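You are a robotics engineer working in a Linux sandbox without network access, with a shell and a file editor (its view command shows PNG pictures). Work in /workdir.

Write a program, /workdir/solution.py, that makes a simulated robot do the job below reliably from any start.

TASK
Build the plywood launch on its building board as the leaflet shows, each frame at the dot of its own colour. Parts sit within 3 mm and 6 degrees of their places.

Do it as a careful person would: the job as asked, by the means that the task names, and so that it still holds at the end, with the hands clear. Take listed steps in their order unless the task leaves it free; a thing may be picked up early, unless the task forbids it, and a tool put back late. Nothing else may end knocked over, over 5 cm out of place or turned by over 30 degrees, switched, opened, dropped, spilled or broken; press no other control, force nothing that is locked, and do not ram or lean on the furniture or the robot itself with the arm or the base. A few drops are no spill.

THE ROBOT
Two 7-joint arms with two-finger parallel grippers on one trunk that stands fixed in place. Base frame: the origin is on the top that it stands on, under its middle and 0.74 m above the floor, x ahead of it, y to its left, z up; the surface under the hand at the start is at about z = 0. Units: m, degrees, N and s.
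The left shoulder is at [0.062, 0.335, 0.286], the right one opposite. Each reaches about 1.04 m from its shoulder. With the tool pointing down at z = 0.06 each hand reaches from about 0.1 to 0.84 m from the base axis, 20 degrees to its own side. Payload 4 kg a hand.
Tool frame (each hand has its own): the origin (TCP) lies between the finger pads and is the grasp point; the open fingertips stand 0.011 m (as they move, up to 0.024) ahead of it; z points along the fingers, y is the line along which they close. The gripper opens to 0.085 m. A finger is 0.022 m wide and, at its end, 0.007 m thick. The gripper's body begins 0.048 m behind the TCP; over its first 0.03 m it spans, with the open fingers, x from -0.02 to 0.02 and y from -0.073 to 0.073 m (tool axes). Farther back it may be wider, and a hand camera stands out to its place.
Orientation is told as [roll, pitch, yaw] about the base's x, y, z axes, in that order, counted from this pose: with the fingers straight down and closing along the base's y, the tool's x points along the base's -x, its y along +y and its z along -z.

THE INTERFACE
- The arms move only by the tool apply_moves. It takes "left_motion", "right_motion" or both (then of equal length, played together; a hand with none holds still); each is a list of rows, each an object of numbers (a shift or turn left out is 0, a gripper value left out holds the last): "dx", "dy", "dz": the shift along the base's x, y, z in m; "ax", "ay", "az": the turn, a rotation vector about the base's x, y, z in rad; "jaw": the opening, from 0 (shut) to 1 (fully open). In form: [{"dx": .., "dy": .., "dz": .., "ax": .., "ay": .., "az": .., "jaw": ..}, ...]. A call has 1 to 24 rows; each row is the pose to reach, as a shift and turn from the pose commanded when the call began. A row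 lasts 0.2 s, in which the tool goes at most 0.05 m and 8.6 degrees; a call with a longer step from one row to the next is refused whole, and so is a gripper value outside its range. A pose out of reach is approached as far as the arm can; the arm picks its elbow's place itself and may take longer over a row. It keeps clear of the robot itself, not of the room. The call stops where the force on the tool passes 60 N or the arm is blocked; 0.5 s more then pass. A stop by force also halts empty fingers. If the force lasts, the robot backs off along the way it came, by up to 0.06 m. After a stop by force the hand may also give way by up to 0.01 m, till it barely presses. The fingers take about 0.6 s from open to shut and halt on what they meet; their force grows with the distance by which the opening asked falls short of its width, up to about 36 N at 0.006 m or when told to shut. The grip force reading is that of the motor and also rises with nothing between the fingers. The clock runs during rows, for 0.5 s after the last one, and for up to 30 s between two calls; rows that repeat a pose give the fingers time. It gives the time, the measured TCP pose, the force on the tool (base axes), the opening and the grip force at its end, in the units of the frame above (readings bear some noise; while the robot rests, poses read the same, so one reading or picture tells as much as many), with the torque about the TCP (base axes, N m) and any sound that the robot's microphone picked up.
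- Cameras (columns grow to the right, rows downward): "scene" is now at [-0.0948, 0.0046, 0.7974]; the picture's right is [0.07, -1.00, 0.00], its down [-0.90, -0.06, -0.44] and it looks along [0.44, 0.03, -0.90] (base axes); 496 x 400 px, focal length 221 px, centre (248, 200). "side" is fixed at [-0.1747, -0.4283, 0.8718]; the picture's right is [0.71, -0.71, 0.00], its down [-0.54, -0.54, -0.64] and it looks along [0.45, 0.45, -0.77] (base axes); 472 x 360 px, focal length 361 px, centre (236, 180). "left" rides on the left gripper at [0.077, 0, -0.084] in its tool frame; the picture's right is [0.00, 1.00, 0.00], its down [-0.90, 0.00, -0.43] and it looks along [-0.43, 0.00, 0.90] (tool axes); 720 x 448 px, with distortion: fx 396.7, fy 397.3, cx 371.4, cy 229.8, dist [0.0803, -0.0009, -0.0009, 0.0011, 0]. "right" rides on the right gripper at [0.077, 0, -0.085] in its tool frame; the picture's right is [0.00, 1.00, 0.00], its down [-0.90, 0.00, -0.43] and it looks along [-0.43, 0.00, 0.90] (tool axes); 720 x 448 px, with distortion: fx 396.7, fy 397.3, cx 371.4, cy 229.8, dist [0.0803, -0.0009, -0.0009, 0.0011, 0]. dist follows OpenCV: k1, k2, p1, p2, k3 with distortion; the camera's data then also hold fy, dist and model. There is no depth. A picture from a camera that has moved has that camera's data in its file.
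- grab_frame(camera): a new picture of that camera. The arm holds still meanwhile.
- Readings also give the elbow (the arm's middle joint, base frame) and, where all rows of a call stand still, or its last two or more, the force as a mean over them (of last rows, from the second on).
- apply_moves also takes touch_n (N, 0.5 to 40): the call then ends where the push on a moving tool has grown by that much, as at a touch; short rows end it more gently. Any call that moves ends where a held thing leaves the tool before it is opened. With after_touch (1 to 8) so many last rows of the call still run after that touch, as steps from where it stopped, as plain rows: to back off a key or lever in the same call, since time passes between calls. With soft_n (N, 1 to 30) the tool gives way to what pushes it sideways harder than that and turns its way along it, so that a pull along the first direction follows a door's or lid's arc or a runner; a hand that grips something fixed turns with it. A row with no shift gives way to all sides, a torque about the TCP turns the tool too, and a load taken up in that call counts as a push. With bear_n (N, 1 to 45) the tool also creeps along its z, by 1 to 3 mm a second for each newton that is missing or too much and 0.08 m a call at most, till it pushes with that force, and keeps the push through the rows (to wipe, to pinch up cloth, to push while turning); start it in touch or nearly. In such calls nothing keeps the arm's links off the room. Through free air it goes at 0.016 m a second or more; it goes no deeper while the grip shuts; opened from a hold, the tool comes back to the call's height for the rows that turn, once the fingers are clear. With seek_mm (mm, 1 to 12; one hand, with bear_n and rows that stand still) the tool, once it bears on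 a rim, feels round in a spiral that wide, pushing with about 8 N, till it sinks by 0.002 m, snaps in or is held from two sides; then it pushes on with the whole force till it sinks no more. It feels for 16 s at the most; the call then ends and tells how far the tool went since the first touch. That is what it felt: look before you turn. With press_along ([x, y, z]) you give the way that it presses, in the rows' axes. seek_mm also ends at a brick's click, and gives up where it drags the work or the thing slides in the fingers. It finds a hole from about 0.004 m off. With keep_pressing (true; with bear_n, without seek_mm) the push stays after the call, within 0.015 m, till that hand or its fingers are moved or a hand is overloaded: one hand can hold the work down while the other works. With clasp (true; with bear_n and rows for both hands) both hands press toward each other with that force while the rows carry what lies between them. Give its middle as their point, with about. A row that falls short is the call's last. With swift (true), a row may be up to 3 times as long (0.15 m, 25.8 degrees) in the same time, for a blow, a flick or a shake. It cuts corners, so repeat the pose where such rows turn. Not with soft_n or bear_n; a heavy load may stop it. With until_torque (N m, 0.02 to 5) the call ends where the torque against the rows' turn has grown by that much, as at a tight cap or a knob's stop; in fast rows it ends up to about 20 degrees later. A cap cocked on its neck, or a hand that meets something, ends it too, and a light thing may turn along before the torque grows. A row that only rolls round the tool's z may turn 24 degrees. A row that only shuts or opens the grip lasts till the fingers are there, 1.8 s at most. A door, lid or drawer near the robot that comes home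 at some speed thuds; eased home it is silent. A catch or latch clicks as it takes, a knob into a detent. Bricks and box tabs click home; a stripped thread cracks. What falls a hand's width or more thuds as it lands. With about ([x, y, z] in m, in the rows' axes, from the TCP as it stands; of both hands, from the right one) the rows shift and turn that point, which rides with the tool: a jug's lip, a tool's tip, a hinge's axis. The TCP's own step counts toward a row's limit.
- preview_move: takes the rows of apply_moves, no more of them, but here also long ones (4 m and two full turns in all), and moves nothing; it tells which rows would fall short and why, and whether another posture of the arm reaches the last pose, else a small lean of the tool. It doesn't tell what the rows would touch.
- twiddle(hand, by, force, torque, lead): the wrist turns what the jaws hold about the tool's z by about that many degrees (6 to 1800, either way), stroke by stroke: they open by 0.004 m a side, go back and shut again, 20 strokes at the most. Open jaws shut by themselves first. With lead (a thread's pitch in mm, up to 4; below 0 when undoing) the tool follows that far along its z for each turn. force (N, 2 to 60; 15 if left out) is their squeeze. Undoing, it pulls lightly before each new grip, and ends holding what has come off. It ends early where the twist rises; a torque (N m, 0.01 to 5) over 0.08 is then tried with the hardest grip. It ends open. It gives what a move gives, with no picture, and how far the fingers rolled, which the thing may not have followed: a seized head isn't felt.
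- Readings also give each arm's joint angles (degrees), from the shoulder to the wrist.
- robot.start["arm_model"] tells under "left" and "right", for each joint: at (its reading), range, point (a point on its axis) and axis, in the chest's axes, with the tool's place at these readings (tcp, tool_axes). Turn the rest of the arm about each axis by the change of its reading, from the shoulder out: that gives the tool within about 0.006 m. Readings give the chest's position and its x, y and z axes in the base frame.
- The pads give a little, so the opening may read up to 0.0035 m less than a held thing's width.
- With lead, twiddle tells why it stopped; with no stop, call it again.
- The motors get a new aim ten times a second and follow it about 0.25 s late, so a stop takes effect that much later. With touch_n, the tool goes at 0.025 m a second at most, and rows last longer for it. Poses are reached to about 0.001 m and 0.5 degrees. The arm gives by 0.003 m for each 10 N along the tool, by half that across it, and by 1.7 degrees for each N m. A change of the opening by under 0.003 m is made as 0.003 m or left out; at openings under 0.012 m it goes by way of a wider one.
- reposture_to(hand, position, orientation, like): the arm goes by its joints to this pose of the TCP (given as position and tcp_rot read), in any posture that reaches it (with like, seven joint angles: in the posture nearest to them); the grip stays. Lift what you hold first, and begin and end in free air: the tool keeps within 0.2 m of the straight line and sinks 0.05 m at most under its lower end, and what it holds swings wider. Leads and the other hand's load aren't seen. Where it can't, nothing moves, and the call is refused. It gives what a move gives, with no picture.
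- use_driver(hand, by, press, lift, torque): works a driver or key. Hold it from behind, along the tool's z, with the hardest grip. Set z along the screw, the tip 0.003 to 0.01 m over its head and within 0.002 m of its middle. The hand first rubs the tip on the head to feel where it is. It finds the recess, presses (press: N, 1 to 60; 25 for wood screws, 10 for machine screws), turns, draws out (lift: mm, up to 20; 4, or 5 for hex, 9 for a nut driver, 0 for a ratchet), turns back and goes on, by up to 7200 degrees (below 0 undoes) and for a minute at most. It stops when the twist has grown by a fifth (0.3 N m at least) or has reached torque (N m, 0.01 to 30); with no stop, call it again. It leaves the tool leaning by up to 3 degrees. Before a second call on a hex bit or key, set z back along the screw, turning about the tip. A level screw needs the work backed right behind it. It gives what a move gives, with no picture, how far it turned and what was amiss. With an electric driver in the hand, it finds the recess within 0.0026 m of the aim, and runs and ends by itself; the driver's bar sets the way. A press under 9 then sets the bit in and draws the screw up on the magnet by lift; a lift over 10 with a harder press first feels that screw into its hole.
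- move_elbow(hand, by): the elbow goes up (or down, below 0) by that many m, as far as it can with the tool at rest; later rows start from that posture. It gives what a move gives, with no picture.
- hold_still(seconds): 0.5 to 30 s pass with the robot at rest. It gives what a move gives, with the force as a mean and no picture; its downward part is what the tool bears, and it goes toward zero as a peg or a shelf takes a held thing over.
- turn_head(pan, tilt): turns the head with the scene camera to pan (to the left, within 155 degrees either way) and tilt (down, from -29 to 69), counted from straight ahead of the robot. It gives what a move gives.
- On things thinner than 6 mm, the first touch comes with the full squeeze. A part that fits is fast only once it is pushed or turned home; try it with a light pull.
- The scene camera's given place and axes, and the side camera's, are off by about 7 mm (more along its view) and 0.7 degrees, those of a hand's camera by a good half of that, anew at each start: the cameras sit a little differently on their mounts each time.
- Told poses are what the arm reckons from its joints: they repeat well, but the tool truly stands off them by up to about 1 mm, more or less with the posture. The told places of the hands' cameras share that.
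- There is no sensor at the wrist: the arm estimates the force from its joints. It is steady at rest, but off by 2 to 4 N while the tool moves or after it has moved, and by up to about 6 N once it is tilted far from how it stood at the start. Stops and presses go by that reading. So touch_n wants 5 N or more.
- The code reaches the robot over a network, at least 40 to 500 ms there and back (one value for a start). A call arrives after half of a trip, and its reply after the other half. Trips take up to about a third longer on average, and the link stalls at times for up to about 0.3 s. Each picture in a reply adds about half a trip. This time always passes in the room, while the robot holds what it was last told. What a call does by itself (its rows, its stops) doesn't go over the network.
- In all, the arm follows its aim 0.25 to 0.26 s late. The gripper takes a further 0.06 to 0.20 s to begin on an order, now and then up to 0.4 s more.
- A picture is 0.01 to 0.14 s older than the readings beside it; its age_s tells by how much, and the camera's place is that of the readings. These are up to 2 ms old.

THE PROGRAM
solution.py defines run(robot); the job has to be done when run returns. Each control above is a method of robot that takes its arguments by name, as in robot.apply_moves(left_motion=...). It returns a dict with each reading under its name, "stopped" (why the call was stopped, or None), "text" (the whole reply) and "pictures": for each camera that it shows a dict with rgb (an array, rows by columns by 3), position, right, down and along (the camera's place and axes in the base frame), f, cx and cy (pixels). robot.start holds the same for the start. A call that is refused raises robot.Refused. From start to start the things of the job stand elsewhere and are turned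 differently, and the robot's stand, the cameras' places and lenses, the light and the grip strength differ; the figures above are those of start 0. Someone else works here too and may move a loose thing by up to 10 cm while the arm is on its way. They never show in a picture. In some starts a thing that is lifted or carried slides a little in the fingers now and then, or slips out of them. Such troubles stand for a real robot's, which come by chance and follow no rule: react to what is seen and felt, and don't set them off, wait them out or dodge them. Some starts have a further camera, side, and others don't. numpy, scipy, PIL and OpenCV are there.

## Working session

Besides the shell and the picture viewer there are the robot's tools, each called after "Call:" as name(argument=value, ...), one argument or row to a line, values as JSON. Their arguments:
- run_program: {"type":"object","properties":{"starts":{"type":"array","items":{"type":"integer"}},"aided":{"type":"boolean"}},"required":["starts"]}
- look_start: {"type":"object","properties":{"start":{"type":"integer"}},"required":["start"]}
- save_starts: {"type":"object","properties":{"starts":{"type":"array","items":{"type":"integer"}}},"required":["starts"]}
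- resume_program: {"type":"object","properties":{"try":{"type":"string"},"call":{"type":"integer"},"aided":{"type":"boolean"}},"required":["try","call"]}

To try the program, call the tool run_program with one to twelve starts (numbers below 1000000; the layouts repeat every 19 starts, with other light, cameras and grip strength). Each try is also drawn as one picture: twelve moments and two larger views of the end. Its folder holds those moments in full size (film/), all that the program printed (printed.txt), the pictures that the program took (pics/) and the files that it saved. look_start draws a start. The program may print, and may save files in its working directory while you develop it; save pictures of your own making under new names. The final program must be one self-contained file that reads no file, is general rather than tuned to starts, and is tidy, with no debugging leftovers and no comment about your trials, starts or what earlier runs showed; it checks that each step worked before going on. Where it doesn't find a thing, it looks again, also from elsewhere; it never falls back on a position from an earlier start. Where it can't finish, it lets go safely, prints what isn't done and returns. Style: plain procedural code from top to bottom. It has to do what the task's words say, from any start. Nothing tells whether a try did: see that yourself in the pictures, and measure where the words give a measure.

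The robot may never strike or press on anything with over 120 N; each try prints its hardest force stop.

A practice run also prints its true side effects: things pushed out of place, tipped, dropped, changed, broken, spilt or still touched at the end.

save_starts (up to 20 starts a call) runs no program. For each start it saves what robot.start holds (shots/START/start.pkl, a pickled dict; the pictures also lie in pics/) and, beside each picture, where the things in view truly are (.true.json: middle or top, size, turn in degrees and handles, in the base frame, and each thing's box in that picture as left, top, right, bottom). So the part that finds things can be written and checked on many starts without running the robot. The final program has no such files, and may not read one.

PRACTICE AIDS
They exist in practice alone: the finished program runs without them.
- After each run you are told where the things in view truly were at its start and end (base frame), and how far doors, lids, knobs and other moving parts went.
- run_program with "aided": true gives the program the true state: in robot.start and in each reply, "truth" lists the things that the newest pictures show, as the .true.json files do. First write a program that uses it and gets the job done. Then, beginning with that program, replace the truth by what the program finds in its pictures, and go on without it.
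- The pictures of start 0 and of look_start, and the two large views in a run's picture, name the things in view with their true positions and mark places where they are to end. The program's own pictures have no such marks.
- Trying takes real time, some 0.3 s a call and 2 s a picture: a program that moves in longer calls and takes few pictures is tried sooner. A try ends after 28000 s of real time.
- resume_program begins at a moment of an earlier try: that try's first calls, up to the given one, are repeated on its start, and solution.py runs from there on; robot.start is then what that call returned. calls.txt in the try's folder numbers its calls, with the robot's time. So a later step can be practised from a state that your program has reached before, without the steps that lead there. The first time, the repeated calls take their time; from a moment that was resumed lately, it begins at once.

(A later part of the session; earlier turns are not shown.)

```bash
cd /workdir && cat p1_camera.py p2_shapes.py p2b_parts.py
```

```text
import functools
import heapq
import itertools

import cv2
import numpy as np
from scipy.optimize import least_squares
from scipy.spatial import ConvexHull
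from scipy.spatial.distance import cdist
from scipy.spatial.transform import Rotation

MM = 0.001
UP = np.array([0.0, 0.0, 1.0])


# ---------------------------------------------------------------- poses (4 x 4 matrices)

def pose(position=(0, 0, 0), rotation=None):
    T = np.eye(4)
    T[:3, 3] = position
    if rotation is not None:
        T[:3, :3] = rotation
    return T


def shift(x=0.0, y=0.0, z=0.0):
    return pose((x, y, z))


def turn(axis, degrees):
    return pose(rotation=Rotation.from_euler(axis, degrees, degrees=True).as_matrix())


def nudge(six):
    """The pose of a shift (m) and a rotation vector (rad)."""
    return pose(six[:3], Rotation.from_rotvec(six[3:]).as_matrix())


def six_of(T):
    return np.r_[T[:3, 3], Rotation.from_matrix(T[:3, :3]).as_rotvec()]


def inv(T):
    return pose(-T[:3, :3].T @ T[:3, 3], T[:3, :3].T)


def carry(T, points):
    return np.asarray(points, float) @ T[:3, :3].T + T[:3, 3]


def length(v):
    return np.sqrt(np.einsum("...i,...i", v, v))


def least(v):
    """The smallest along a short last axis."""
    return functools.reduce(np.minimum, np.moveaxis(v, -1, 0))


def unit(v):
    return v / (length(v)[..., None] + 1e-12)


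def heading(T):
    return np.degrees(np.arctan2(T[1, 0], T[0, 0]))


def tilt(T):
    """Degrees by which the z axis of a pose, or of rows of poses, is off straight up."""
    return np.degrees(np.arccos(np.clip(T[..., 2, 2], -1, 1)))


def difference(A, B):
    """Distance (m) and angle (degrees) between two poses."""
    six = six_of(inv(A) @ B)
    return np.linalg.norm(six[:3]), np.degrees(np.linalg.norm(six[3:]))


# ---------------------------------------------------------------- cameras

def project(view, points):
    """Pixels of points in the base frame; what is behind or far beside the camera lands far outside."""
    c = carry(inv(view["pose"]), points)
    z = np.maximum(c[..., 2], 1e-4)
    x, y = np.clip(c[..., 0] / z, -2, 2), np.clip(c[..., 1] / z, -2, 2)
    k1, k2, p1, p2, k3 = view["dist"]
    r2 = np.minimum(x * x + y * y, 2.5)
    radial = 1 + r2 * (k1 + r2 * (k2 + r2 * k3))
    u = x * radial + 2 * p1 * x * y + p2 * (r2 + 2 * x * x)
    v = y * radial + p1 * (r2 + 2 * y * y) + 2 * p2 * x * y
    pixels = np.stack([u * view["K"][0, 0] + view["K"][0, 2], v * view["K"][1, 1] + view["K"][1, 2]], -1)
    pixels[c[..., 2] < 0.01] = -9999
    return pixels


def rays(view, pixels):
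    flat = cv2.undistortPoints(np.asarray(pixels, float).reshape(-1, 1, 2), view["K"], view["dist"]).reshape(-1, 2)
    return np.c_[flat, np.ones(len(flat))] @ view["pose"][:3, :3].T


def at_height(view, pixels, z):
    d, eye = rays(view, pixels), view["pose"][:3, 3]
    return eye + d * ((z - eye[2]) / np.minimum(d[:, 2], -1e-6))[:, None]


def sample(image, pixels):
    shape = pixels.shape[:-1]
    grid = pixels.reshape(-1, shape[-1], 2).astype(np.float32)
    out = [cv2.remap(image, grid[i:i + 30000], None, cv2.INTER_LINEAR, borderMode=cv2.BORDER_REPLICATE)
           for i in range(0, len(grid), 30000)]
    return np.concatenate(out).reshape(shape + image.shape[2:])


def in_picture(view, pixels, margin=0):
    h, w = view["rgb"].shape[:2]
    return ((pixels[..., 0] >= margin) & (pixels[..., 0] <= w - 1 - margin)
            & (pixels[..., 1] >= margin + 2) & (pixels[..., 1] <= h - 1 - margin))


# ---------------------------------------------------------------- shapes (sizes in mm)

def box(x0, x1, y0, y1):
    return [(x0, y0), (x1, y0), (x1, y1), (x0, y1)]


def ring(radius, x=0, y=0):
    return [(x + radius * np.cos(a), y + radius * np.sin(a)) for a in np.linspace(0, 2 * np.pi, 28, endpoint=False)]


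def prism(loops, z0, z1, place=np.eye(4)):
    """Outlines (the first outside, the others holes) drawn out from z0 to z1. With z0 == z1 it is a print."""
    return {"loops": [np.array(loop, float) * MM for loop in loops], "z": (z0 * MM, z1 * MM), "place": place}


def along_x(loops, x0, x1):
    """A prism whose outline is given as (y, z)."""
    return prism(loops, x0, x1, turn("z", 90) @ turn("x", 90))


def along_y(loops, y0, y1):
    """A prism whose outline is given as (x, z)."""
    return prism(loops, -y1, -y0, turn("x", 90))


def mirrored(half):
    """An outline that is the same on both sides of its second axis, from its half."""
    return half + [(-a, b) for a, b in reversed(half) if a]


def lifted(item, flat, z):
    """Points of a prism's outline plane at the level z, in the shape's frame."""
    return carry(item["place"], np.c_[flat, np.full(len(flat), z)])


def dotted(loop, step):
    """The corners of an outline, with more points between them."""
    return np.concatenate([np.linspace(a, b, int(length(b - a) / step) + 1, endpoint=False) for a, b in zip(loop, np.roll(loop, -1, 0))])


def shape(prisms, step=1.5, unseen=()):
    """Solids, points along their edges and points all over their skin. The unseen prisms are solid but add no edges."""
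    rows, solids, skin = [], [], []

    def add_edge(a, b, place, left=np.zeros(3), right=np.zeros(3)):
        count = max(1, int(round(length(b - a) / (step * MM))))
        points = carry(place, a + np.outer((np.arange(count) + 0.5) / count, b - a))
        rows.extend(np.c_[points, np.tile((np.array([unit(b - a), left, right]) @ place[:3, :3].T).ravel(), (count, 1))])

    for item in prisms:
        z0, z1 = item["z"]
        for loop in item["loops"]:
            for before, here, after in zip(np.roll(loop, 1, 0), loop, np.roll(loop, -1, 0)):
                for z in sorted({z0, z1}):
                    add_edge(np.r_[here, z], np.r_[after, z], item["place"])
                if z1 > z0:
                    sides = [np.cross(unit(np.r_[d, 0]), UP) for d in (here - before, after - here)]
                    add_edge(np.r_[here, z0], np.r_[here, z1], item["place"], *(sides if sides[0] @ sides[1] > 0.9 else []))
    for item in list(prisms) + list(unseen):
        if item["z"][1] > item["z"][0]:
            (z0, z1), corners = item["z"], np.concatenate(item["loops"])
            solids.append({"into": inv(item["place"]), "z": item["z"], "from": corners,
                           "to": np.concatenate([np.roll(loop, -1, 0) for loop in item["loops"]]),
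                           "faces": [[lifted(item, dotted(loop, 0.04), z) for loop in item["loops"]] for z in (z0, z1)]})
            grid = np.stack(np.meshgrid(*map(np.arange, corners.min(0), corners.max(0), [0.006] * 2)), -1).reshape(-1, 2)
            skin += [lifted(item, grid[within(solids[-1], grid)], z) for z in (z0, z1)]
            skin += [lifted(item, dotted(loop, 0.004), z) for loop in item["loops"] for z in np.linspace(z0, z1, int((z1 - z0) / 0.005) + 2)]
    rows = np.array(rows).reshape(-1, 12)
    return {"points": rows[:, :3], "tangents": rows[:, 3:6], "sides": (rows[:, 6:9], rows[:, 9:]), "solids": solids,
            "skin": np.concatenate([rows[:, :3]] + skin)}


def middle_of(model):
    return (model["points"].min(0) + model["points"].max(0)) / 2


def merged(things):
    """One shape of several, given as (shape, pose)."""
    def directions(pick):
        return np.concatenate([pick(model) @ T[:3, :3].T for model, T in things])

    return {"points": np.concatenate([carry(T, model["points"]) for model, T in things]),
            "tangents": directions(lambda model: model["tangents"]),
            "sides": (directions(lambda model: model["sides"][0]), directions(lambda model: model["sides"][1])),
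            "solids": [{**solid, "into": solid["into"] @ inv(T)} for model, T in things for solid in model["solids"]]}


def within(solid, flat):
    a, b = solid["from"], solid["to"]
    x, y = flat[:, :1], flat[:, 1:2]
    spans = (a[:, 1] > y) != (b[:, 1] > y)
    slope = (b[:, 0] - a[:, 0]) / np.where(a[:, 1] == b[:, 1], 1, b[:, 1] - a[:, 1])
    return (spans & (x < a[:, 0] + (y - a[:, 1]) * slope)).sum(1) % 2 == 1


def hidden(eye, points, things):
    """Which of the points lie, seen from the eye (or each from its own), behind any of the things, given as (shape, pose)."""
    def side(p, q, r):
        return (q[..., 0] - p[..., 0]) * (r[..., 1] - p[..., 1]) > (q[..., 1] - p[..., 1]) * (r[..., 0] - p[..., 0])

    out = np.zeros(len(points), bool)
    points = points + 0.5 * MM * unit(eye - points)
    for model, T in things:
        for solid in model["solids"]:
            into = solid["into"] @ inv(T)
            e = carry(into, eye)
            d = carry(into, points) - e
            ends = (np.array(solid["z"]) - e[..., 2:]) / np.where(abs(d[:, 2:]) < 1e-9, 1e-9, d[:, 2:])
            t0, t1 = np.maximum(least(ends), 0), np.minimum(-least(-ends), 1)
            p, q = e[..., :2] + t0[:, None] * d[:, :2], e[..., :2] + t1[:, None] * d[:, :2]
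            a, b = solid["from"], solid["to"]
            near = np.flatnonzero(~out & (t0 < t1) & (least(np.minimum(np.maximum(p, q) - a.min(0), a.max(0) - np.minimum(p, q))) > 0))
            if len(near):
                p, q = p[near, None], q[near, None]
                crosses = (side(p, q, a) != side(p, q, b)) & (side(a, b, p) != side(a, b, q))
                out[near] = crosses.any(1) | within(solid, p[:, 0])
    return out


def paint(mask, solids, to_pixels):
    """Fills the outlines of solids in a mask."""
    for solid in solids:
        lower, upper = [[np.round(to_pixels(loop) * 8).astype(np.int32) for loop in face] for face in solid["faces"]]
        if min(loop.min() for loop in lower + upper) > -9999 * 8:
            for face in (lower, upper):
                cv2.fillPoly(mask, face, 1, shift=3)
            for a, b in zip(lower, upper):
                for side in np.stack([a, b, np.roll(b, 1, 0), np.roll(a, 1, 0)], 1):
                    cv2.fillConvexPoly(mask, side, 1, shift=3)
    return mask


def silhouette(view, things):
    mask = np.zeros(view["rgb"].shape[:2], np.uint8)
    for model, T in things:
        paint(mask, model["solids"], lambda points: project(view, carry(T, points)))
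    return mask


def grown(mask, pixels):
    return cv2.dilate(mask, cv2.getStructuringElement(cv2.MORPH_ELLIPSE, (2 * pixels + 1,) * 2))


# ---------------------------------------------------------------- the kit
# The boat's frame: x to the bow from the red station, y to port, z up from the bench.
# A part's own frame lies the same way, with its origin under its middle.

STATIONS = {"red": 0, "orange": 50, "yellow": 100, "green": 150, "blue": 200, "purple": 247}
FRAME_WIDTHS = {"red": 70, "orange": 85.2, "yellow": 98.2, "green": 92, "blue": 77, "purple": 46}


def board_shape():
    items = [prism([box(-39.7, 309.7, -64.8, 64.8)], 0, 12)]
    items += [prism([ring(9.8, x, -51.35)], 12.05, 12.05) for x in STATIONS.values()]
    items += [prism([box(x - 0.87, x + 0.87, -39.1, 57.2)], 12.05, 12.05) for x in STATIONS.values()]
    for x in (25, 175, 224):
        for s in (1, -1):
            items.append(along_x([[(s * 2.2, 12), (s * 10.2, 12), (s * 10.2, 27), (s * 3.7, 27), (s * 2.2, 25.5)]], x - 10, x + 10))
    items.append(along_y([[(-15.4, 12), (-15.4, 25.5), (-16.9, 27), (-23.4, 27), (-23.4, 12)]], -10, 10))
    items.append(along_y([[(260.6, 12), (275, 12), (275, 24), (266.5, 24)]], -10, 10))
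    return shape(items, 2.5)


def keel_shape():
    top = []
    for x in reversed(STATIONS.values()):
        top += [(x + 4.2, 36), (x + 2.2, 34), (x + 2.2, 18), (x - 2.2, 18), (x - 2.2, 34), (x - 4.2, 36)]
    outline = [(-15, 0), (260, 0), (291, 62), (269, 62), (257, 36)] + top + [(-15, 36)]
    return shape([along_y([[(x - 138, z) for x, z in outline]], -2, 2)])


def frame_shape(colour):
    w = FRAME_WIDTHS[colour] / 2
    half = [(0, 18), (2.2, 18), (2.2, 2), (4.2, 0), (0.5 * w, 0), (0.84 * w, 18.3), (w, 46.5), (w, 62)]
    if colour != "purple":
        half += [(26.2, 62), (24.2, 60), (24.2, 52), (19.8, 52), (19.8, 60), (17.8, 62)]
    if colour not in ("orange", "blue"):
        half += [(8, 62), (8, 67.5), (6.5, 69)]
    return shape([along_x([mirrored(half)], -2, 2)] + [along_x([ring(10, 0, 43)], x, x) for x in (-2.05, 2.05)])


def deck_shape(edge, middle, slots, extras):
    outline = [(x - middle, y) for x, y in edge] + [(x - middle, -y) for x, y in reversed(edge)]
    return shape([prism([outline] + [box(x - middle - 2.8, x - middle + 2.8, -8.6, 8.6) for x in slots], 0, 4)] + extras)


def wheelhouse_shape():
    items = [prism([box(-25, 25, -22, 22), box(-22, 22, -19, 19)], 0, 44)]
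    items += [along_x([box(y - 5.6, y + 5.6, 24.5, 38)], 25.05, 25.05) for y in (-13.5, 0, 13.5)]
    items += [along_y([box(x - 6, x + 6, z, 38)], y, y) for y in (-22.05, 22.05) for x, z in ((15, 24.5), (0, 24.5), (-15, 3.5))]
    return shape(items)


def keel_rack_shape():
    return shape([prism([box(-110, 110, -60, 60)], 0, 4)]
                 + [prism([box(x - 8, x + 8, y + s * 2.8, y + s * 6.6)], 4, 22) for x in (-80, 80) for y in (-45, 0, 45) for s in (1, -1)], 2.5)


def frame_rack_shape():
    return shape([prism([box(-74, 74, -94.5, 94.5)], 0, 4)]
                 + [prism([box(x + s * 3.5, x + s * 6.7, y - 22, y + 22)], 4, 14) for x in (-52.5, 0, 52.5) for y in (-65, 65) for s in (1, -1)], 2.5)


SHAPES = {
    "board": board_shape(),
    "keel rack": keel_rack_shape(),
    "frame rack": frame_rack_shape(),
    "mast stand": shape([prism([ring(14)], 0, 4), prism([ring(7)], 4, 22)]),
    "leaflet": shape([prism([box(-210, 210, 0, 305.5)], 0, 0, turn("x", 60.2))], 4),
    "leaflet stand": shape([], unseen=[along_x([[(0, 0), (152, 265), (304, 0)]], -210, 210)]),
    "next kit": shape([prism([box(553, 760, -52, 142)], 0, 15), prism([box(600, 642, 55, 135)], 0, 70),
                       prism([box(566, 658, -50, -14)], 0, 45), prism([box(590, 760, 170, 205)], 0, 20)]
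                      + [prism([box(532, 548, y, y + 85)], 0, 0.2) for y in range(-360, 490, 85)], 6),
    "keel": keel_shape(),
    **{colour + " frame": frame_shape(colour) for colour in STATIONS},
    "saddle": shape([along_x([mirrored([(0, 14), (2.25, 14), (2.25, 2), (4.25, 0), (11.8, 0), (11.8, 22)])], -19.9, 19.9),
                     prism([box(-19.9, 19.9, -11.8, 11.8)], 14, 14)]),
    "stringer": shape([along_y([mirrored([(103, 5), (105.5, 0), (113, 0), (113, 15)])], -2, 2)]),
    "aft deck": deck_shape([(-15, 35), (0, 37.5), (50, 45.6), (100, 52), (124, 52)], 54.5, (0, 100),
                           [prism([box(-12.4, 33.4, -15.9, 15.9)], 4, 17.5), prism([ring(6, 10.5)], 17.5, 31.5),
                            prism([ring(2.5, -39.5, 24)], 4, 15.3), prism([ring(2.5, -39.5, -24)], 4, 15.3)]),
    "fore deck": deck_shape([(126, 52), (150, 50.2), (200, 42.7), (247, 27.2), (293.3, 3)], 209.5, (150, 247),
                            [prism([box(-40.1, 3.1, -18.6, 18.6)], 4, 16.5)]),
    "wheelhouse": wheelhouse_shape(),
    "roof": shape([prism([box(-28.5, 28.5, -25.5, 25.5)], 7, 10), prism([box(-21.5, 21.5, -18.5, 18.5)], 0, 7),
                   prism([ring(7.8), ring(3.3)], 10, 23.5)]),
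    "funnel": shape([prism([ring(12), ring(6.4)], 0, 41.7), prism([ring(12)], 30, 30)]),
    "bollard": shape([prism([ring(6.9)], 12.7, 16), prism([ring(5.85)], 0, 12.7)], 1),
    "mast": shape([prism([ring(4.3)], 70.2, 77.4), prism([ring(2.9)], 0, 70.2)], 1),
}

# The parts in the leaflet's order, with their places (mm).
BUILD = ([("keel", 138, 0, 12)] + [(colour + " frame", x, 0, 12) for colour, x in STATIONS.items()]
         + [("saddle", 75, 0, 34), ("saddle", 125, 0, 34), ("stringer", 100, -22, 59), ("stringer", 100, 22, 59),
            ("aft deck", 54.5, 0, 74), ("fore deck", 209.5, 0, 74), ("funnel", 65, 0, 92), ("wheelhouse", 191, 0, 78),
            ("roof", 191, 0, 115), ("bollard", 15, -24, 78), ("bollard", 15, 24, 78), ("mast", 191, 0, 127)])

# For each part: the turn after which it is the same (0: any), how far (mm) above its place it is clear of the boat and
# how far above it it begins to fit in, and the part that it sits on, where that one has some play.
FITS = {
    "keel": (360, 15, 15, None), **{colour + " frame": (180, 36, 36, None) for colour in STATIONS},
    "saddle": (180, 47, 14, None), "stringer": (180, 15, 15, None), "aft deck": (360, 7, 7, None), "fore deck": (360, 7, 7, None),
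    "funnel": (0, 14, 14, "aft deck"), "wheelhouse": (360, 14, 14, "fore deck"), "roof": (180, 7, 7, "wheelhouse"),
    "bollard": (0, 12, 12, "aft deck"), "mast": (0, 12, 12, "roof"),
}

# Where a part is gripped: the place of the fingertips (mm), the closing line's turn from y (None: any),
# the part's width there (mm), and a cost for the less handy grips.
GRIPS = {
    "keel": [(-13, 0, 22, 0, 4, 0), (37, 0, 22, 0, 4, 1), (-63, 0, 22, 0, 4, 2)],
    **{colour + " frame": [(0, 0, 46, 90, 4, 0), (0, 0, 55, 90, 4, 0.8), (0, 14, 48, 90, 4, 1.5), (0, -14, 48, 90, 4, 1.5)] for colour in STATIONS},
    "saddle": [(0, 0, 8, 0, 23.8, 0), (0, 0, 15, 0, 23.8, 1), (0, 0, 15, 90, 39.8, 1)],
    "stringer": [(x, 0, 7, 0, 4, abs(x) / 40) for x in (25, -25, 0, 50, -50, 75, -75)],
    "aft deck": [(10.5, 0, 6.5, 0, 31.8, 0), (10.5, 0, 6.5, 90, 45.8, 0.5)],
    "fore deck": [(-18.5, 0, 6.5, 0, 37.2, 0), (-18.5, 0, 6.5, 90, 43.2, 0.5)],
    "wheelhouse": [(0, 0, 22, 0, 44, 0), (0, 0, 22, 90, 50, 0.3)],
    "roof": [(0, 0, 12, None, 15.6, 0.3), (0, 0, 3, 0, 51, 0), (0, 0, 3, 90, 57, 0.2)],
    "funnel": [(0, 0, 20, None, 24, 0)],
    "bollard": [(0, 0, 4, None, 14, 0), (0, 0, 9, None, 14, 1.5)],
    "mast": [(0, 0, 62, None, 8.6, 0)],
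}

# Opposite faces by which a part can be pinched however it lies: the axis across them, their places on it (mm)
# and, where they taper or slant, by how much they may fall short of these and the axis's turn about y.
PINCHES = {
    "keel": [("y", -2, 2), ("z", 0, 36), ("x", 91.1, 111.1, 1.3, 25.7)],
    **{colour + " frame": [("x", -2, 2), ("y", -width / 2, width / 2), ("z", 0, 62), ("z", 0, 69)] for colour, width in FRAME_WIDTHS.items()},
    "saddle": [("x", -19.9, 19.9), ("y", -11.8, 11.8), ("z", 0, 22)],
    "stringer": [("y", -2, 2), ("z", 5, 15)],
    "aft deck": [("x", -12.4, 33.4), ("y", -15.9, 15.9), ("y", -38.4, 38.4, 2), ("z", 0, 4), ("z", 0, 17.5)],
    "fore deck": [("x", -40.1, 3.1), ("y", -18.6, 18.6), ("y", -34, 34, 3), ("z", 0, 4), ("z", 0, 16.5)],
    "wheelhouse": [("x", -25, 25), ("y", -22, 22), ("z", 0, 44)],
    "roof": [("x", -28.5, 28.5), ("x", -21.5, 21.5), ("x", -7.8, 7.8), ("y", -25.5, 25.5), ("y", -18.5, 18.5), ("y", -7.8, 7.8), ("z", 0, 10)],
    "funnel": [("y", -12, 12), ("z", 0, 41.7)],
    "bollard": [("y", -6.9, 6.9), ("y", -5.85, 5.85), ("z", 0, 16)],
    "mast": [("y", -4.3, 4.3), ("y", -2.9, 2.9)],
}


# ---------------------------------------------------------------- the hand

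TOOL_DOWN = pose(rotation=np.diag([-1.0, 1.0, -1.0]))
CAMERA_MOUNT = pose((0.077, 0, -0.0845), np.array([[0, -0.90183, -0.43209], [1, 0, 0], [0, -0.43209, 0.90183]]))
FULL_OPENING = 0.085


def fingertip(opening):
    """How far the fingertips stand ahead of the TCP."""
    return np.sqrt(0.05715 ** 2 - (opening / 2 - 0.006) ** 2) - 0.033


def hand_boxes(opening):
    """The hand as boxes (x0, x1, y0, y1, z0, z1) in the tool's frame, in mm; those that its camera can see come first."""
    y, tip = opening / 2 / MM, fingertip(opening) / MM
    finger = [(-11, 11, y, y + 7, tip - 38, tip), (-11, 11, y, y + 13, tip - 40, tip - 6),
              (-14, 14, y, y + 30, tip - 58, tip - 39), (-19.5, 19.5, y - 1, y + 13, -70, tip - 48),
              (-14, 14, y + 13, 60 + y / 3, -80, tip - 56)]
    return np.array(finger + [(a, b, -d, -c, e, f) for a, b, c, d, e, f in finger]
                    + [(-20, 20, -42, 42, -100, -48), (-38, 38, -38, 38, -170, -96), (-56, -32, -20, 20, -124, -81),
                       (38, 98, -22, 22, -130, -81), (30, 80, -46, 46, -175, -128)])


def hand_shape(opening, boxes=10):
    return shape([], unseen=[prism([box(a - 1, b + 1, c - 0.3, d + 0.3)], e, f + 1) for a, b, c, d, e, f in hand_boxes(opening)[:boxes]])


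def hand_corners(opening):
    return hand_boxes(opening)[:, [(x, y, z) for x in (0, 1) for y in (2, 3) for z in (4, 5)]].reshape(-1, 3) * MM


@functools.cache
def hand_edges(opening):
    """Points along the edges of the hand's boxes."""
    pairs = [(a, a + bit) for a in range(8) for bit in (1, 2, 4) if not a & bit]
    return np.concatenate([np.linspace(corners[a], corners[b], int(length(corners[b] - corners[a]) / 0.005) + 2)
                           for corners in hand_corners(opening).reshape(-1, 8, 3) for a, b in pairs])
```

```bash
cd /workdir && cat p3_fit.py p5_see.py p6_find.py
```

```text
# ---------------------------------------------------------------- fitting shapes to the edges in pictures

def edges_in_view(view, model, T, screens):
    """The numbers of a shape's edge points that the view shows, their pixels and the directions across them."""
    eye = view["pose"][:3, 3]
    points = carry(T, model["points"])
    sight = carry(inv(T), eye) - model["points"]
    outline = (model["sides"][0] * sight).sum(1) * (model["sides"][1] * sight).sum(1) <= 0
    pixels = project(view, points)
    along = project(view, carry(T, model["points"] + MM * model["tangents"])) - pixels
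    seen = np.flatnonzero(outline & in_picture(view, pixels, 5) & (np.linalg.norm(along, axis=1) * np.linalg.norm(sight, axis=1) > 0.2 * MM * view["K"][0, 0]))
    seen = seen[~hidden(eye, points[seen], [(model, T)] + view["screens"] + list(screens))]
    return seen, pixels[seen], unit(along[seen])[:, ::-1] * [1, -1]


def slopes(view):
    if "slopes" not in view:
        smooth = cv2.GaussianBlur(np.sqrt(view["rgb"].astype(np.float32) + 8) * 20, (0, 0), 0.7)
        view["slopes"] = [cv2.Scharr(smooth, -1, dx, 1 - dx, scale=1 / 32) for dx in (1, 0)]
    return view["slopes"]


def edge_strength(view, pixels, across, offsets):
    """How strong an edge, lying as expected, is at each offset across each pixel."""
    along = across[:, ::-1] * [1, -1]
    line = pixels[:, None] + offsets[:, None] * across[:, None]
    gx, gy = [sum(sample(slope, line + k * along[:, None]) for k in (-1.5, 0, 1.5)) / 3 for slope in slopes(view)]
    normal = np.linalg.norm(gx * across[:, :1, None] + gy * across[:, 1:, None], axis=2)
    askew = np.linalg.norm(gx * along[:, :1, None] + gy * along[:, 1:, None], axis=2)
    return np.maximum(normal - askew, 0)


def linearise(shots, x, offsets, screens, most):
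    """Edge strengths across all seen points, and how far (pixels) each point moves across its edge with each unknown."""
    strengths, rates = [np.zeros((0, len(offsets)))], [np.zeros((0, len(x)))]
    for view, model, place in shots:
        seen, pixels, across = edges_in_view(view, model, place(x), screens)
        keep = np.unique(np.linspace(0, len(seen) - 1, min(len(seen), most)).astype(int))
        if len(keep):
            points, pixels, across = model["points"][seen[keep]], pixels[keep], across[keep]
            strengths.append(edge_strength(view, pixels, across, offsets))
            rates.append(np.stack([((project(view, carry(place(x + d), points)) - pixels) * across).sum(1) / 1e-5
                                   for d in 1e-5 * np.eye(len(x))], 1))
    return np.concatenate(strengths), np.concatenate(rates)


def search(shots, x, ranges, screens):
    """The best values of the unknowns on a grid that reaches so far about x."""
    offsets = np.arange(-80.0, 81.0)
    strength, rates = linearise(shots, x, offsets, screens, 500 // len(shots))
    if len(rates) < 10:
        return x
    sweeps = np.percentile(abs(rates), 85, axis=0) * ranges
    step = 1.0
    while np.prod(2 * np.ceil(sweeps / step) + 1) > 30000:
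        step *= 1.15
    axes = [np.linspace(-r, r, 2 * int(n) + 1) if n else [0.0] for r, n in zip(ranges, np.ceil(sweeps / step))]
    grid = np.stack(np.meshgrid(*axes), -1).reshape(-1, len(x))
    merit = cv2.dilate((strength / (strength + 6)).astype(np.float32), np.ones((1, 2 * int(step / 2) + 1)))
    merit = cv2.GaussianBlur(merit, (7, 1), 0.4 * step)
    merit[:, [0, -1]] = 0
    total = np.zeros(len(grid))
    for row, rate in zip(merit, rates):
        total += row[np.clip(grid @ rate + 80.5, 0, 160).astype(int)]
    return x + grid[np.argmax(total * (1 - 0.03 * ((grid / np.maximum(ranges, 1e-9)) ** 2).sum(1)))]


def fit(shots, spreads, ranges=None, screens=(), x=None):
    """Finds the unknowns x that lay shapes on their edges. A shot is (view, shape, function from x to the shape's pose).

    Returns x, the share of the seen edge points that lie on an edge, and their number."""
    spreads = np.array(spreads, float)
    x = np.zeros(len(spreads)) if x is None else x
    if ranges is not None:
        for part in (1, 0.3):
            x = search(shots, x, np.array(ranges, float) * part, screens)
    offsets = np.arange(-4, 4.01, 0.25)
    for reach in (2.0, 1.3, 1.0, 0.8):
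        strength, rates = linearise(shots, x, offsets, screens, 700)
        if len(rates) < 10:
            return x, 0.0, len(rates)
        strength = cv2.GaussianBlur(strength, (7, 1), 1.3)
        peak = (strength[:, 1:-1] >= strength[:, :-2]) & (strength[:, 1:-1] > strength[:, 2:])
        best = 1 + np.argmax(peak * np.sqrt(strength[:, 1:-1]) * np.exp(-0.5 * (offsets[1:-1] / reach) ** 2), 1)
        a, b, c = [strength[np.arange(len(best)), best + k] for k in (-1, 0, 1)]
        found = offsets[best] + 0.25 * np.clip((a - c) / np.minimum(2 * (a - 2 * b + c), -1e-6), -0.5, 0.5)
        trust = peak.any(1) * b ** 2 / (b ** 2 + 16)
        step = np.zeros(len(x))
        for _ in range(6):
            weight = trust / (1 + ((found - rates @ step) / (0.6 * reach)) ** 2)
            step = np.linalg.solve(rates.T @ (rates * weight[:, None]) + np.diag(spreads ** -2.0),
                                   rates.T @ (weight * found) - x / spreads ** 2)
        x = x + step
    return x, float(np.mean((abs(found - rates @ step) < 1.0) & (trust > 0.3))), len(rates)


# ---------------------------------------------------------------- pictures

def as_view(camera, picture):
    u, _, v = np.linalg.svd(np.array([picture["right"], picture["down"], picture["along"]], float).T)
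    view = {"camera": camera, "rgb": np.ascontiguousarray(picture["rgb"], np.uint8), "told": pose(picture["position"], u @ v),
            "K": np.array([[picture["f"], 0, picture["cx"]], [0, picture.get("fy", picture["f"]), picture["cy"]], [0, 0, 1.0]]),
            "dist": np.array(picture.get("dist", np.zeros(5)), float), "screens": []}
    view["pose"] = view["told"] @ cell["mount"].get(camera, np.eye(4))
    return view


def blocked_pixels(view):
    """Where a hand's picture shows the robot, a leaflet or the room instead of the mat and what is on it."""
    hand, eye = view["camera"], view["pose"][:3, 3]
    h, w = view["rgb"].shape[:2]
    d = unit(rays(view, np.stack(np.meshgrid(np.arange(4, w, 8), np.arange(4, h, 8)), -1)))
    end = np.minimum(eye[2] / np.maximum(-d[:, 2], 1e-3), 1.0)
    ground = carry(inv(cell["board"]), eye + end[:, None] * d)
    far, hit = np.full(len(d), 0.05), (end > 0.99) | (ground[:, 0] < -0.42) | (abs(ground[:, 1] - 0.065) > 0.42)
    for _ in range(30):
        points = eye + far[:, None] * d
        room = np.minimum(np.minimum(to_furniture(points), to_robot(points, hand)), to_column(points, hand))
        hit |= room < 0.001
        far = np.minimum(far + np.maximum(room, 0.006), end)
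    mask = cv2.resize(hit.reshape(-1, len(range(4, w, 8))).astype(np.uint8), (w, h), interpolation=cv2.INTER_NEAREST)
    return grown(mask | silhouette(view, view["screens"]), 3)


def take_picture(camera):
    view = as_view(camera, cell["robot"].grab_frame(camera=camera)["pictures"][camera])
    view["n"] = DEV.get("pics", 0)  # DEV
    if camera in HANDS:
        view["tool"] = view["told"] @ inv(CAMERA_MOUNT)
        view["opening"] = opening(camera)
        view["screens"] = [(hand_shape(opening(camera)), view["tool"])]
        view["blocked"] = blocked_pixels(view)
    return view


def looking_at(point, distance, yaw, lean):
    """The tool's pose that puts the point in the middle of its camera's picture."""
    T = upright((0, 0, 0), yaw, lean)
    return pose(point - carry(T @ CAMERA_MOUNT, (0, 0, distance))) @ T


def spot_board(view):
    """How well the head's picture shows a bright oblong of the board's size with green mat on all sides, and its rough pose."""
    rgb = view["rgb"].astype(np.float32)
    light = np.minimum(rgb.min(2) / np.percentile(rgb.min(2), 99.5), 1)
    green = np.clip((rgb[..., 1] / (rgb[..., 0] + 1) - 1.08) / 0.2, 0, 1)
    grid = np.stack(np.meshgrid(np.arange(-0.7, 0.7, 0.003), np.arange(-0.4, 0.4, 0.003), [0.0]), -1)[:, :, 0]
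    best = (-1, None)
    for yaw in range(-130, -49, 2):
        places = carry(shift(0.33, 0, 0.012) @ turn("z", yaw), grid)
        pixels = project(view, places)
        bright, mat = sample(light, pixels), sample(green, pixels)
        sides = [np.roll(cv2.blur(mat, size), sign * far, axis) for size, far, axis in (((115, 5), 25, 0), ((5, 41), 62, 1)) for sign in (1, -1)]
        sides = np.sqrt(np.maximum(sides, 0))
        merit = (cv2.blur(bright - mat, (115, 41)) + 0.7 * sides.mean(0) + 0.3 * sides.min(0))[28:-28, 65:-65]
        at = np.unravel_index(np.argmax(merit), merit.shape)
        if merit[at] > best[0]:
            best = (merit[at], pose(places[28:, 65:][at] * [1, 1, 0]) @ turn("z", yaw) @ shift(-0.135))
            DEV["merit"] = (merit, places[28:-28, 65:-65])  # DEV
    return best


def calibrate(hand, views):
    """Finds how the hand's camera sits on its mount, and the board's pose, from pictures of the board."""
    board, model = cell["board"], SHAPES["board"]
    flat, share, _ = fit([(views[0], model, lambda x: board @ shift(0.135) @ nudge(np.r_[x[:3], 0, 0, x[3]]) @ shift(-0.135))],
                         [0.03, 0.03, 0.007, 0.04], [0.036, 0.036, 0.008, 0.05])
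    board = board @ shift(0.135) @ nudge(np.r_[flat[:3], 0, 0, flat[3]]) @ shift(-0.135)
    seen = []
    for view in views:
        x, share, count = fit([(view, model, lambda x: board @ shift(0.135) @ nudge(x) @ shift(-0.135))],
                              [0.015] * 3 + [0.02] * 3, [0.018, 0.018, 0.006, 0, 0, 0.012])
        if share > 0.5 and count > 150:
            seen.append((view["told"], inv(view["pose"]) @ board @ shift(0.135) @ nudge(x) @ shift(-0.135), view))
    if len(seen) < 2:
        raise Trouble(f"the {hand} camera didn't see the board well")
    board = pose(board[:3, 3] * [1, 1, 0], board[:3, :3])
    spreads = np.array([0.005] * 3 + [0.006] * 3 + [0.03, 0.03, 0.0003, 0.0005, 0.0005, 0.04])
    corners = np.array([(x, y, 0.012) for x in (-0.04, 0.31) for y in (-0.065, 0.065)])

    def misses(x):
        return np.concatenate([(carry(told @ nudge(x[:6]) @ T, corners) - carry(board @ nudge(x[6:]), corners)).ravel() / 0.0007
                               for told, T, _ in seen] + [x / spreads])

    result = least_squares(misses, np.zeros(12), x_scale=spreads)
    cell["mount"][hand] = nudge(result.x[:6])
    return board @ nudge(result.x[6:])


# ---------------------------------------------------------------- finding things

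# Lowest and highest redness, blueness and lightness: logarithms, with grey at 0 and the mat's lightness at 0.
COLOURS = {
    "wood": ((0.08, -0.65, -9), (0.5, -0.1, 9)), "brown": ((0.08, -0.65, -9), (0.6, -0.1, 0.2)),
    "red": ((0.45, -0.3, -9), (9, 0.25, 9)), "orange": ((0.15, -9, 0.1), (0.8, -0.3, 9)),
    "yellow": ((-0.1, -9, 0), (0.25, -0.5, 9)), "green": ((-9, -9, 0.1), (-0.25, -0.26, 9)),
    "blue": ((-9, 0.22, -9), (0, 9, 9)), "purple": ((0.1, 0.22, -9), (9, 9, 9)),
    "light": ((-0.15, -0.12, -0.1), (0.12, 0.15, 9)), "black": ((-0.22, -0.14, -9), (0.15, 0.15, 0.05)),
    "not green": ((-0.25, -9, -9), (9, 9, 9)),
}

# The redness and blueness of the frames' dots.
DOTS = {"red": (1.0, -0.16), "orange": (0.48, -0.65), "yellow": (0.18, -1.2), "green": (-0.45, -0.5), "blue": (-0.36, 0.58), "purple": (0.5, 0.63)}

# For a thing that stands upright: its top's colour and height (mm), and the turn after which its outline is the same.
LOOKS = {
    "keel rack": ("not green", 4, 180), "frame rack": ("not green", 4, 180),
    "keel": ("wood", 30, 360), "stringer": ("brown", 12, 180),
    **{colour + " frame": (colour, 62, 180) for colour in STATIONS},
    "aft deck": ("wood", 4, 360), "fore deck": ("wood", 4, 360), "roof": ("red", 10, 180), "wheelhouse": ("light", 44, 180),
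    "saddle": ("light", 22, 180), "funnel": ("black", 42, 0), "bollard": ("black", 15, 0), "mast": ("light", 76, 0),
}


def tints(view):
    if "tints" not in view:
        rgb = cv2.GaussianBlur(view["rgb"].astype(np.float32), (0, 0), 0.7) + 2
        mat = (rgb[..., 1] > 1.2 * rgb[..., 0]) & (rgb[..., 1] > 1.03 * rgb[..., 2]) & (view["blocked"] == 0)
        if mat.mean() > 0.03:
            cell["mat"][view["camera"]] = np.median(rgb[mat], 0)
        r, g, b = np.moveaxis(np.log(rgb / cell["mat"][view["camera"]]), -1, 0)
        view["tints"] = np.dstack([r - g - 0.46, b - g - 0.19, g])
    return view["tints"]


def plan_view(views, colour, known, middle, reach, step, z):
    """A map from above of how much the level z shows the colour (1) or doesn't (-1), in all the views."""
    size = tuple(8 * int(2 * r / step / 8 + 1) for r in reach)
    x, y = np.meshgrid(*[m - r + (np.arange(n // 8) * 8 + 3.5) * step for m, r, n in zip(middle, reach, size)])
    places = np.stack([x, y, np.full(x.shape, z)], -1)
    total, weight, worst = np.zeros(size[::-1]), np.zeros(size[::-1]), np.ones(size[::-1])
    for view, taken in zip(views, known):
        pixels = cv2.resize(project(view, places).astype(np.float32), size)
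        both = np.dstack([np.where(cv2.inRange(tints(view), *COLOURS[colour]), 1, -1) * (taken == 0), taken == 0]).astype(np.float32)
        shows, seen = np.moveaxis(cv2.remap(both, pixels, None, cv2.INTER_LINEAR), -1, 0)
        total, weight, worst = total + shows, weight + seen, np.minimum(worst, shows + 1 - seen)
    return (np.minimum(weight, 1) * (0.7 * total / np.maximum(weight, 1e-6) + 0.3 * worst)).astype(np.float32)


def likely_places(kind, rest, views, known, middle, reach):
    """The best few (merit, pose) at which the outline of the thing, resting so, fits the colours in the views."""
    colour, top, period = LOOKS[kind]
    step = 0.003 if kind.endswith(("rack", "deck")) else 0.0015
    chart = plan_view(views, colour, known, middle, reach, step, carry(rest, (0, 0, top * MM))[2])
    radius = np.linalg.norm(carry(rest, SHAPES[kind]["points"])[:, :2], axis=1).max()
    half = int(radius / step) + 6
    merit, yaws = np.full(chart.shape, -9.0), np.zeros(chart.shape)
    for yaw in np.linspace(0, period, 1 + int(np.radians(period) * radius / step / 2), endpoint=False):
        T = turn("z", yaw) @ rest
        fine = paint(np.zeros((6 * half + 3,) * 2, np.uint8), SHAPES[kind]["solids"][:1], lambda p: 3 * (carry(T, p)[:, :2] / step + half) + 1)
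        inside, around = [cv2.resize(m.astype(np.float32), (2 * half + 1,) * 2, interpolation=cv2.INTER_AREA)
                          for m in (fine, grown(fine, 11) - grown(fine, 3))]
        match = cv2.filter2D(chart, -1, 0.6 * inside / inside.sum() - 0.4 * around / around.sum(), borderType=cv2.BORDER_CONSTANT)
        yaws[match > merit] = yaw
        merit = np.maximum(merit, match)
    places = []
    while len(places) < 4 and merit.max() > 0.3:
        r, c = np.unravel_index(np.argmax(merit), merit.shape)
        T = shift(*(middle[:2] - reach + step * np.array([c, r]))) @ turn("z", yaws[r, c]) @ rest
        places.append((merit[r, c], T))
        taken = paint(np.zeros(merit.shape, np.uint8), SHAPES[kind]["solids"][:1], lambda p: (carry(T, p)[:, :2] - middle[:2] + reach) / step)
        taken[r, c] = 1
        merit[grown(taken, 4) > 0] = -9
    return places


def settle(kind, T, views, screens, ranges):
    """A resting thing's pose, fitted to its edges, and the share of them that the views show."""
    model = SHAPES[kind]
    views = [view for view in views if len(edges_in_view(view, model, T, screens)[0]) > 20]
    if not views:
        return T, 0.0
    spreads = np.maximum(ranges, [0, 0, 0.0004, 0.003, 0.003, 1e-6])
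    level = pose(T[:3, 3]) @ turn("z", heading(T))

    def place(x):
        return level @ nudge(x) @ inv(level) @ T

    x, share, _ = fit([(view, model, place) for view in views], spreads, ranges, screens)
    return place(x), share


def leeway(kind):
    """How far a thing may lie from a first guess, along and about its axes."""
    if kind == "stringer":
        return np.array([0.012, 0.003, 0.007, 0, 0.06, 0.02])
    if kind == "keel":
        return np.array([0.025, 0.004, 0, 0, 0, 0.015])
    return np.array([0.005, 0.005, 0, 0, 0, 0.04 if LOOKS[kind][2] else 0])


def bow_first(T, views, screens):
    """How clearly the views show the wheelhouse's dark windows and doors as at this pose (below 0: as turned round)."""
    dark = np.array([(25.1, y, 31) for y in (-13.5, 0, 13.5)] + [(-15, y, z) for y in (-22.1, 22.1) for z in (9, 16)]) * MM
    contrast = 0
    for view in views:
        for way, sign in ((T, -1), (T @ turn("z", 180), 1)):
            points, wall = carry(way, dark), carry(way, dark * [1, 1, 0] + [0, 0, 0.041])
            pixels = project(view, np.stack([points, wall]))
            seen = in_picture(view, pixels, 2).all(0) & (np.linalg.norm(pixels[0] - pixels[1], axis=1) > 500 * np.linalg.norm(points - wall, axis=1))
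            for places in (points, wall):
                seen &= ~hidden(view["pose"][:3, 3], places, [(SHAPES["wheelhouse"], T)] + view["screens"] + screens)
            lightness = sample(tints(view), pixels)[..., 2]
            contrast += sign * np.minimum(lightness[0] - lightness[1], 0)[seen].sum()
    return contrast


def wrong_dot(kind, T, views, screens):
    """Whether the thing is a frame and the views show a dot of another colour than its own at this pose."""
    shades = []
    for view, side in itertools.product(views, (1, -1) if kind.endswith("frame") else ()):
        eye, points = view["pose"][:3, 3], carry(T, np.array([(2.1 * side, y, z) for y, z in ring(7.3, 0, 43)]) * MM)
        if side * T[:3, 0] @ unit(eye - points[0]) > 0.25 and length(eye - points[0]) < 0.55:
            pixels = project(view, points)
            seen = in_picture(view, pixels, 3) & ~hidden(eye, points, screens + view["screens"])
            shades += list(sample(tints(view), pixels[None])[0, seen, :2])
    return len(shades) > 10 and min(DOTS, key=lambda colour: length(np.median(shades, 0) - DOTS[colour])) != kind.split()[0]


def find(kind, views, rests, others, middle, reach, slots=()):
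    """Looks for a thing in the pictures, within reach (x, y) of the middle and in the slots; gives its pose and how sure that is."""
    masked = others + (cell["fixtures"] if LOOKS[kind][0] in ("light", "black", "not green") else [])
    known = [view["blocked"] | grown(silhouette(view, masked), 1) for view in views]
    places = [place for rest in rests for place in likely_places(kind, rest, views, known, middle, np.array(reach))]
    places = sorted(places, key=lambda place: -place[0])[:4] + [(0.4, T) for T in slots]
    if kind == "keel":
        places = places[:2] + [(merit, T @ turn("z", 180)) for merit, T in places[:2]]
    best, sure = None, 0.0
    for merit, T in places:
        if merit > sure:
            T, share = settle(kind, T, views, others + cell["fixtures"], leeway(kind))
            if merit * share > sure and not wrong_dot(kind, T, views, others):
                best, sure = T, merit * share
    return best, sure
```

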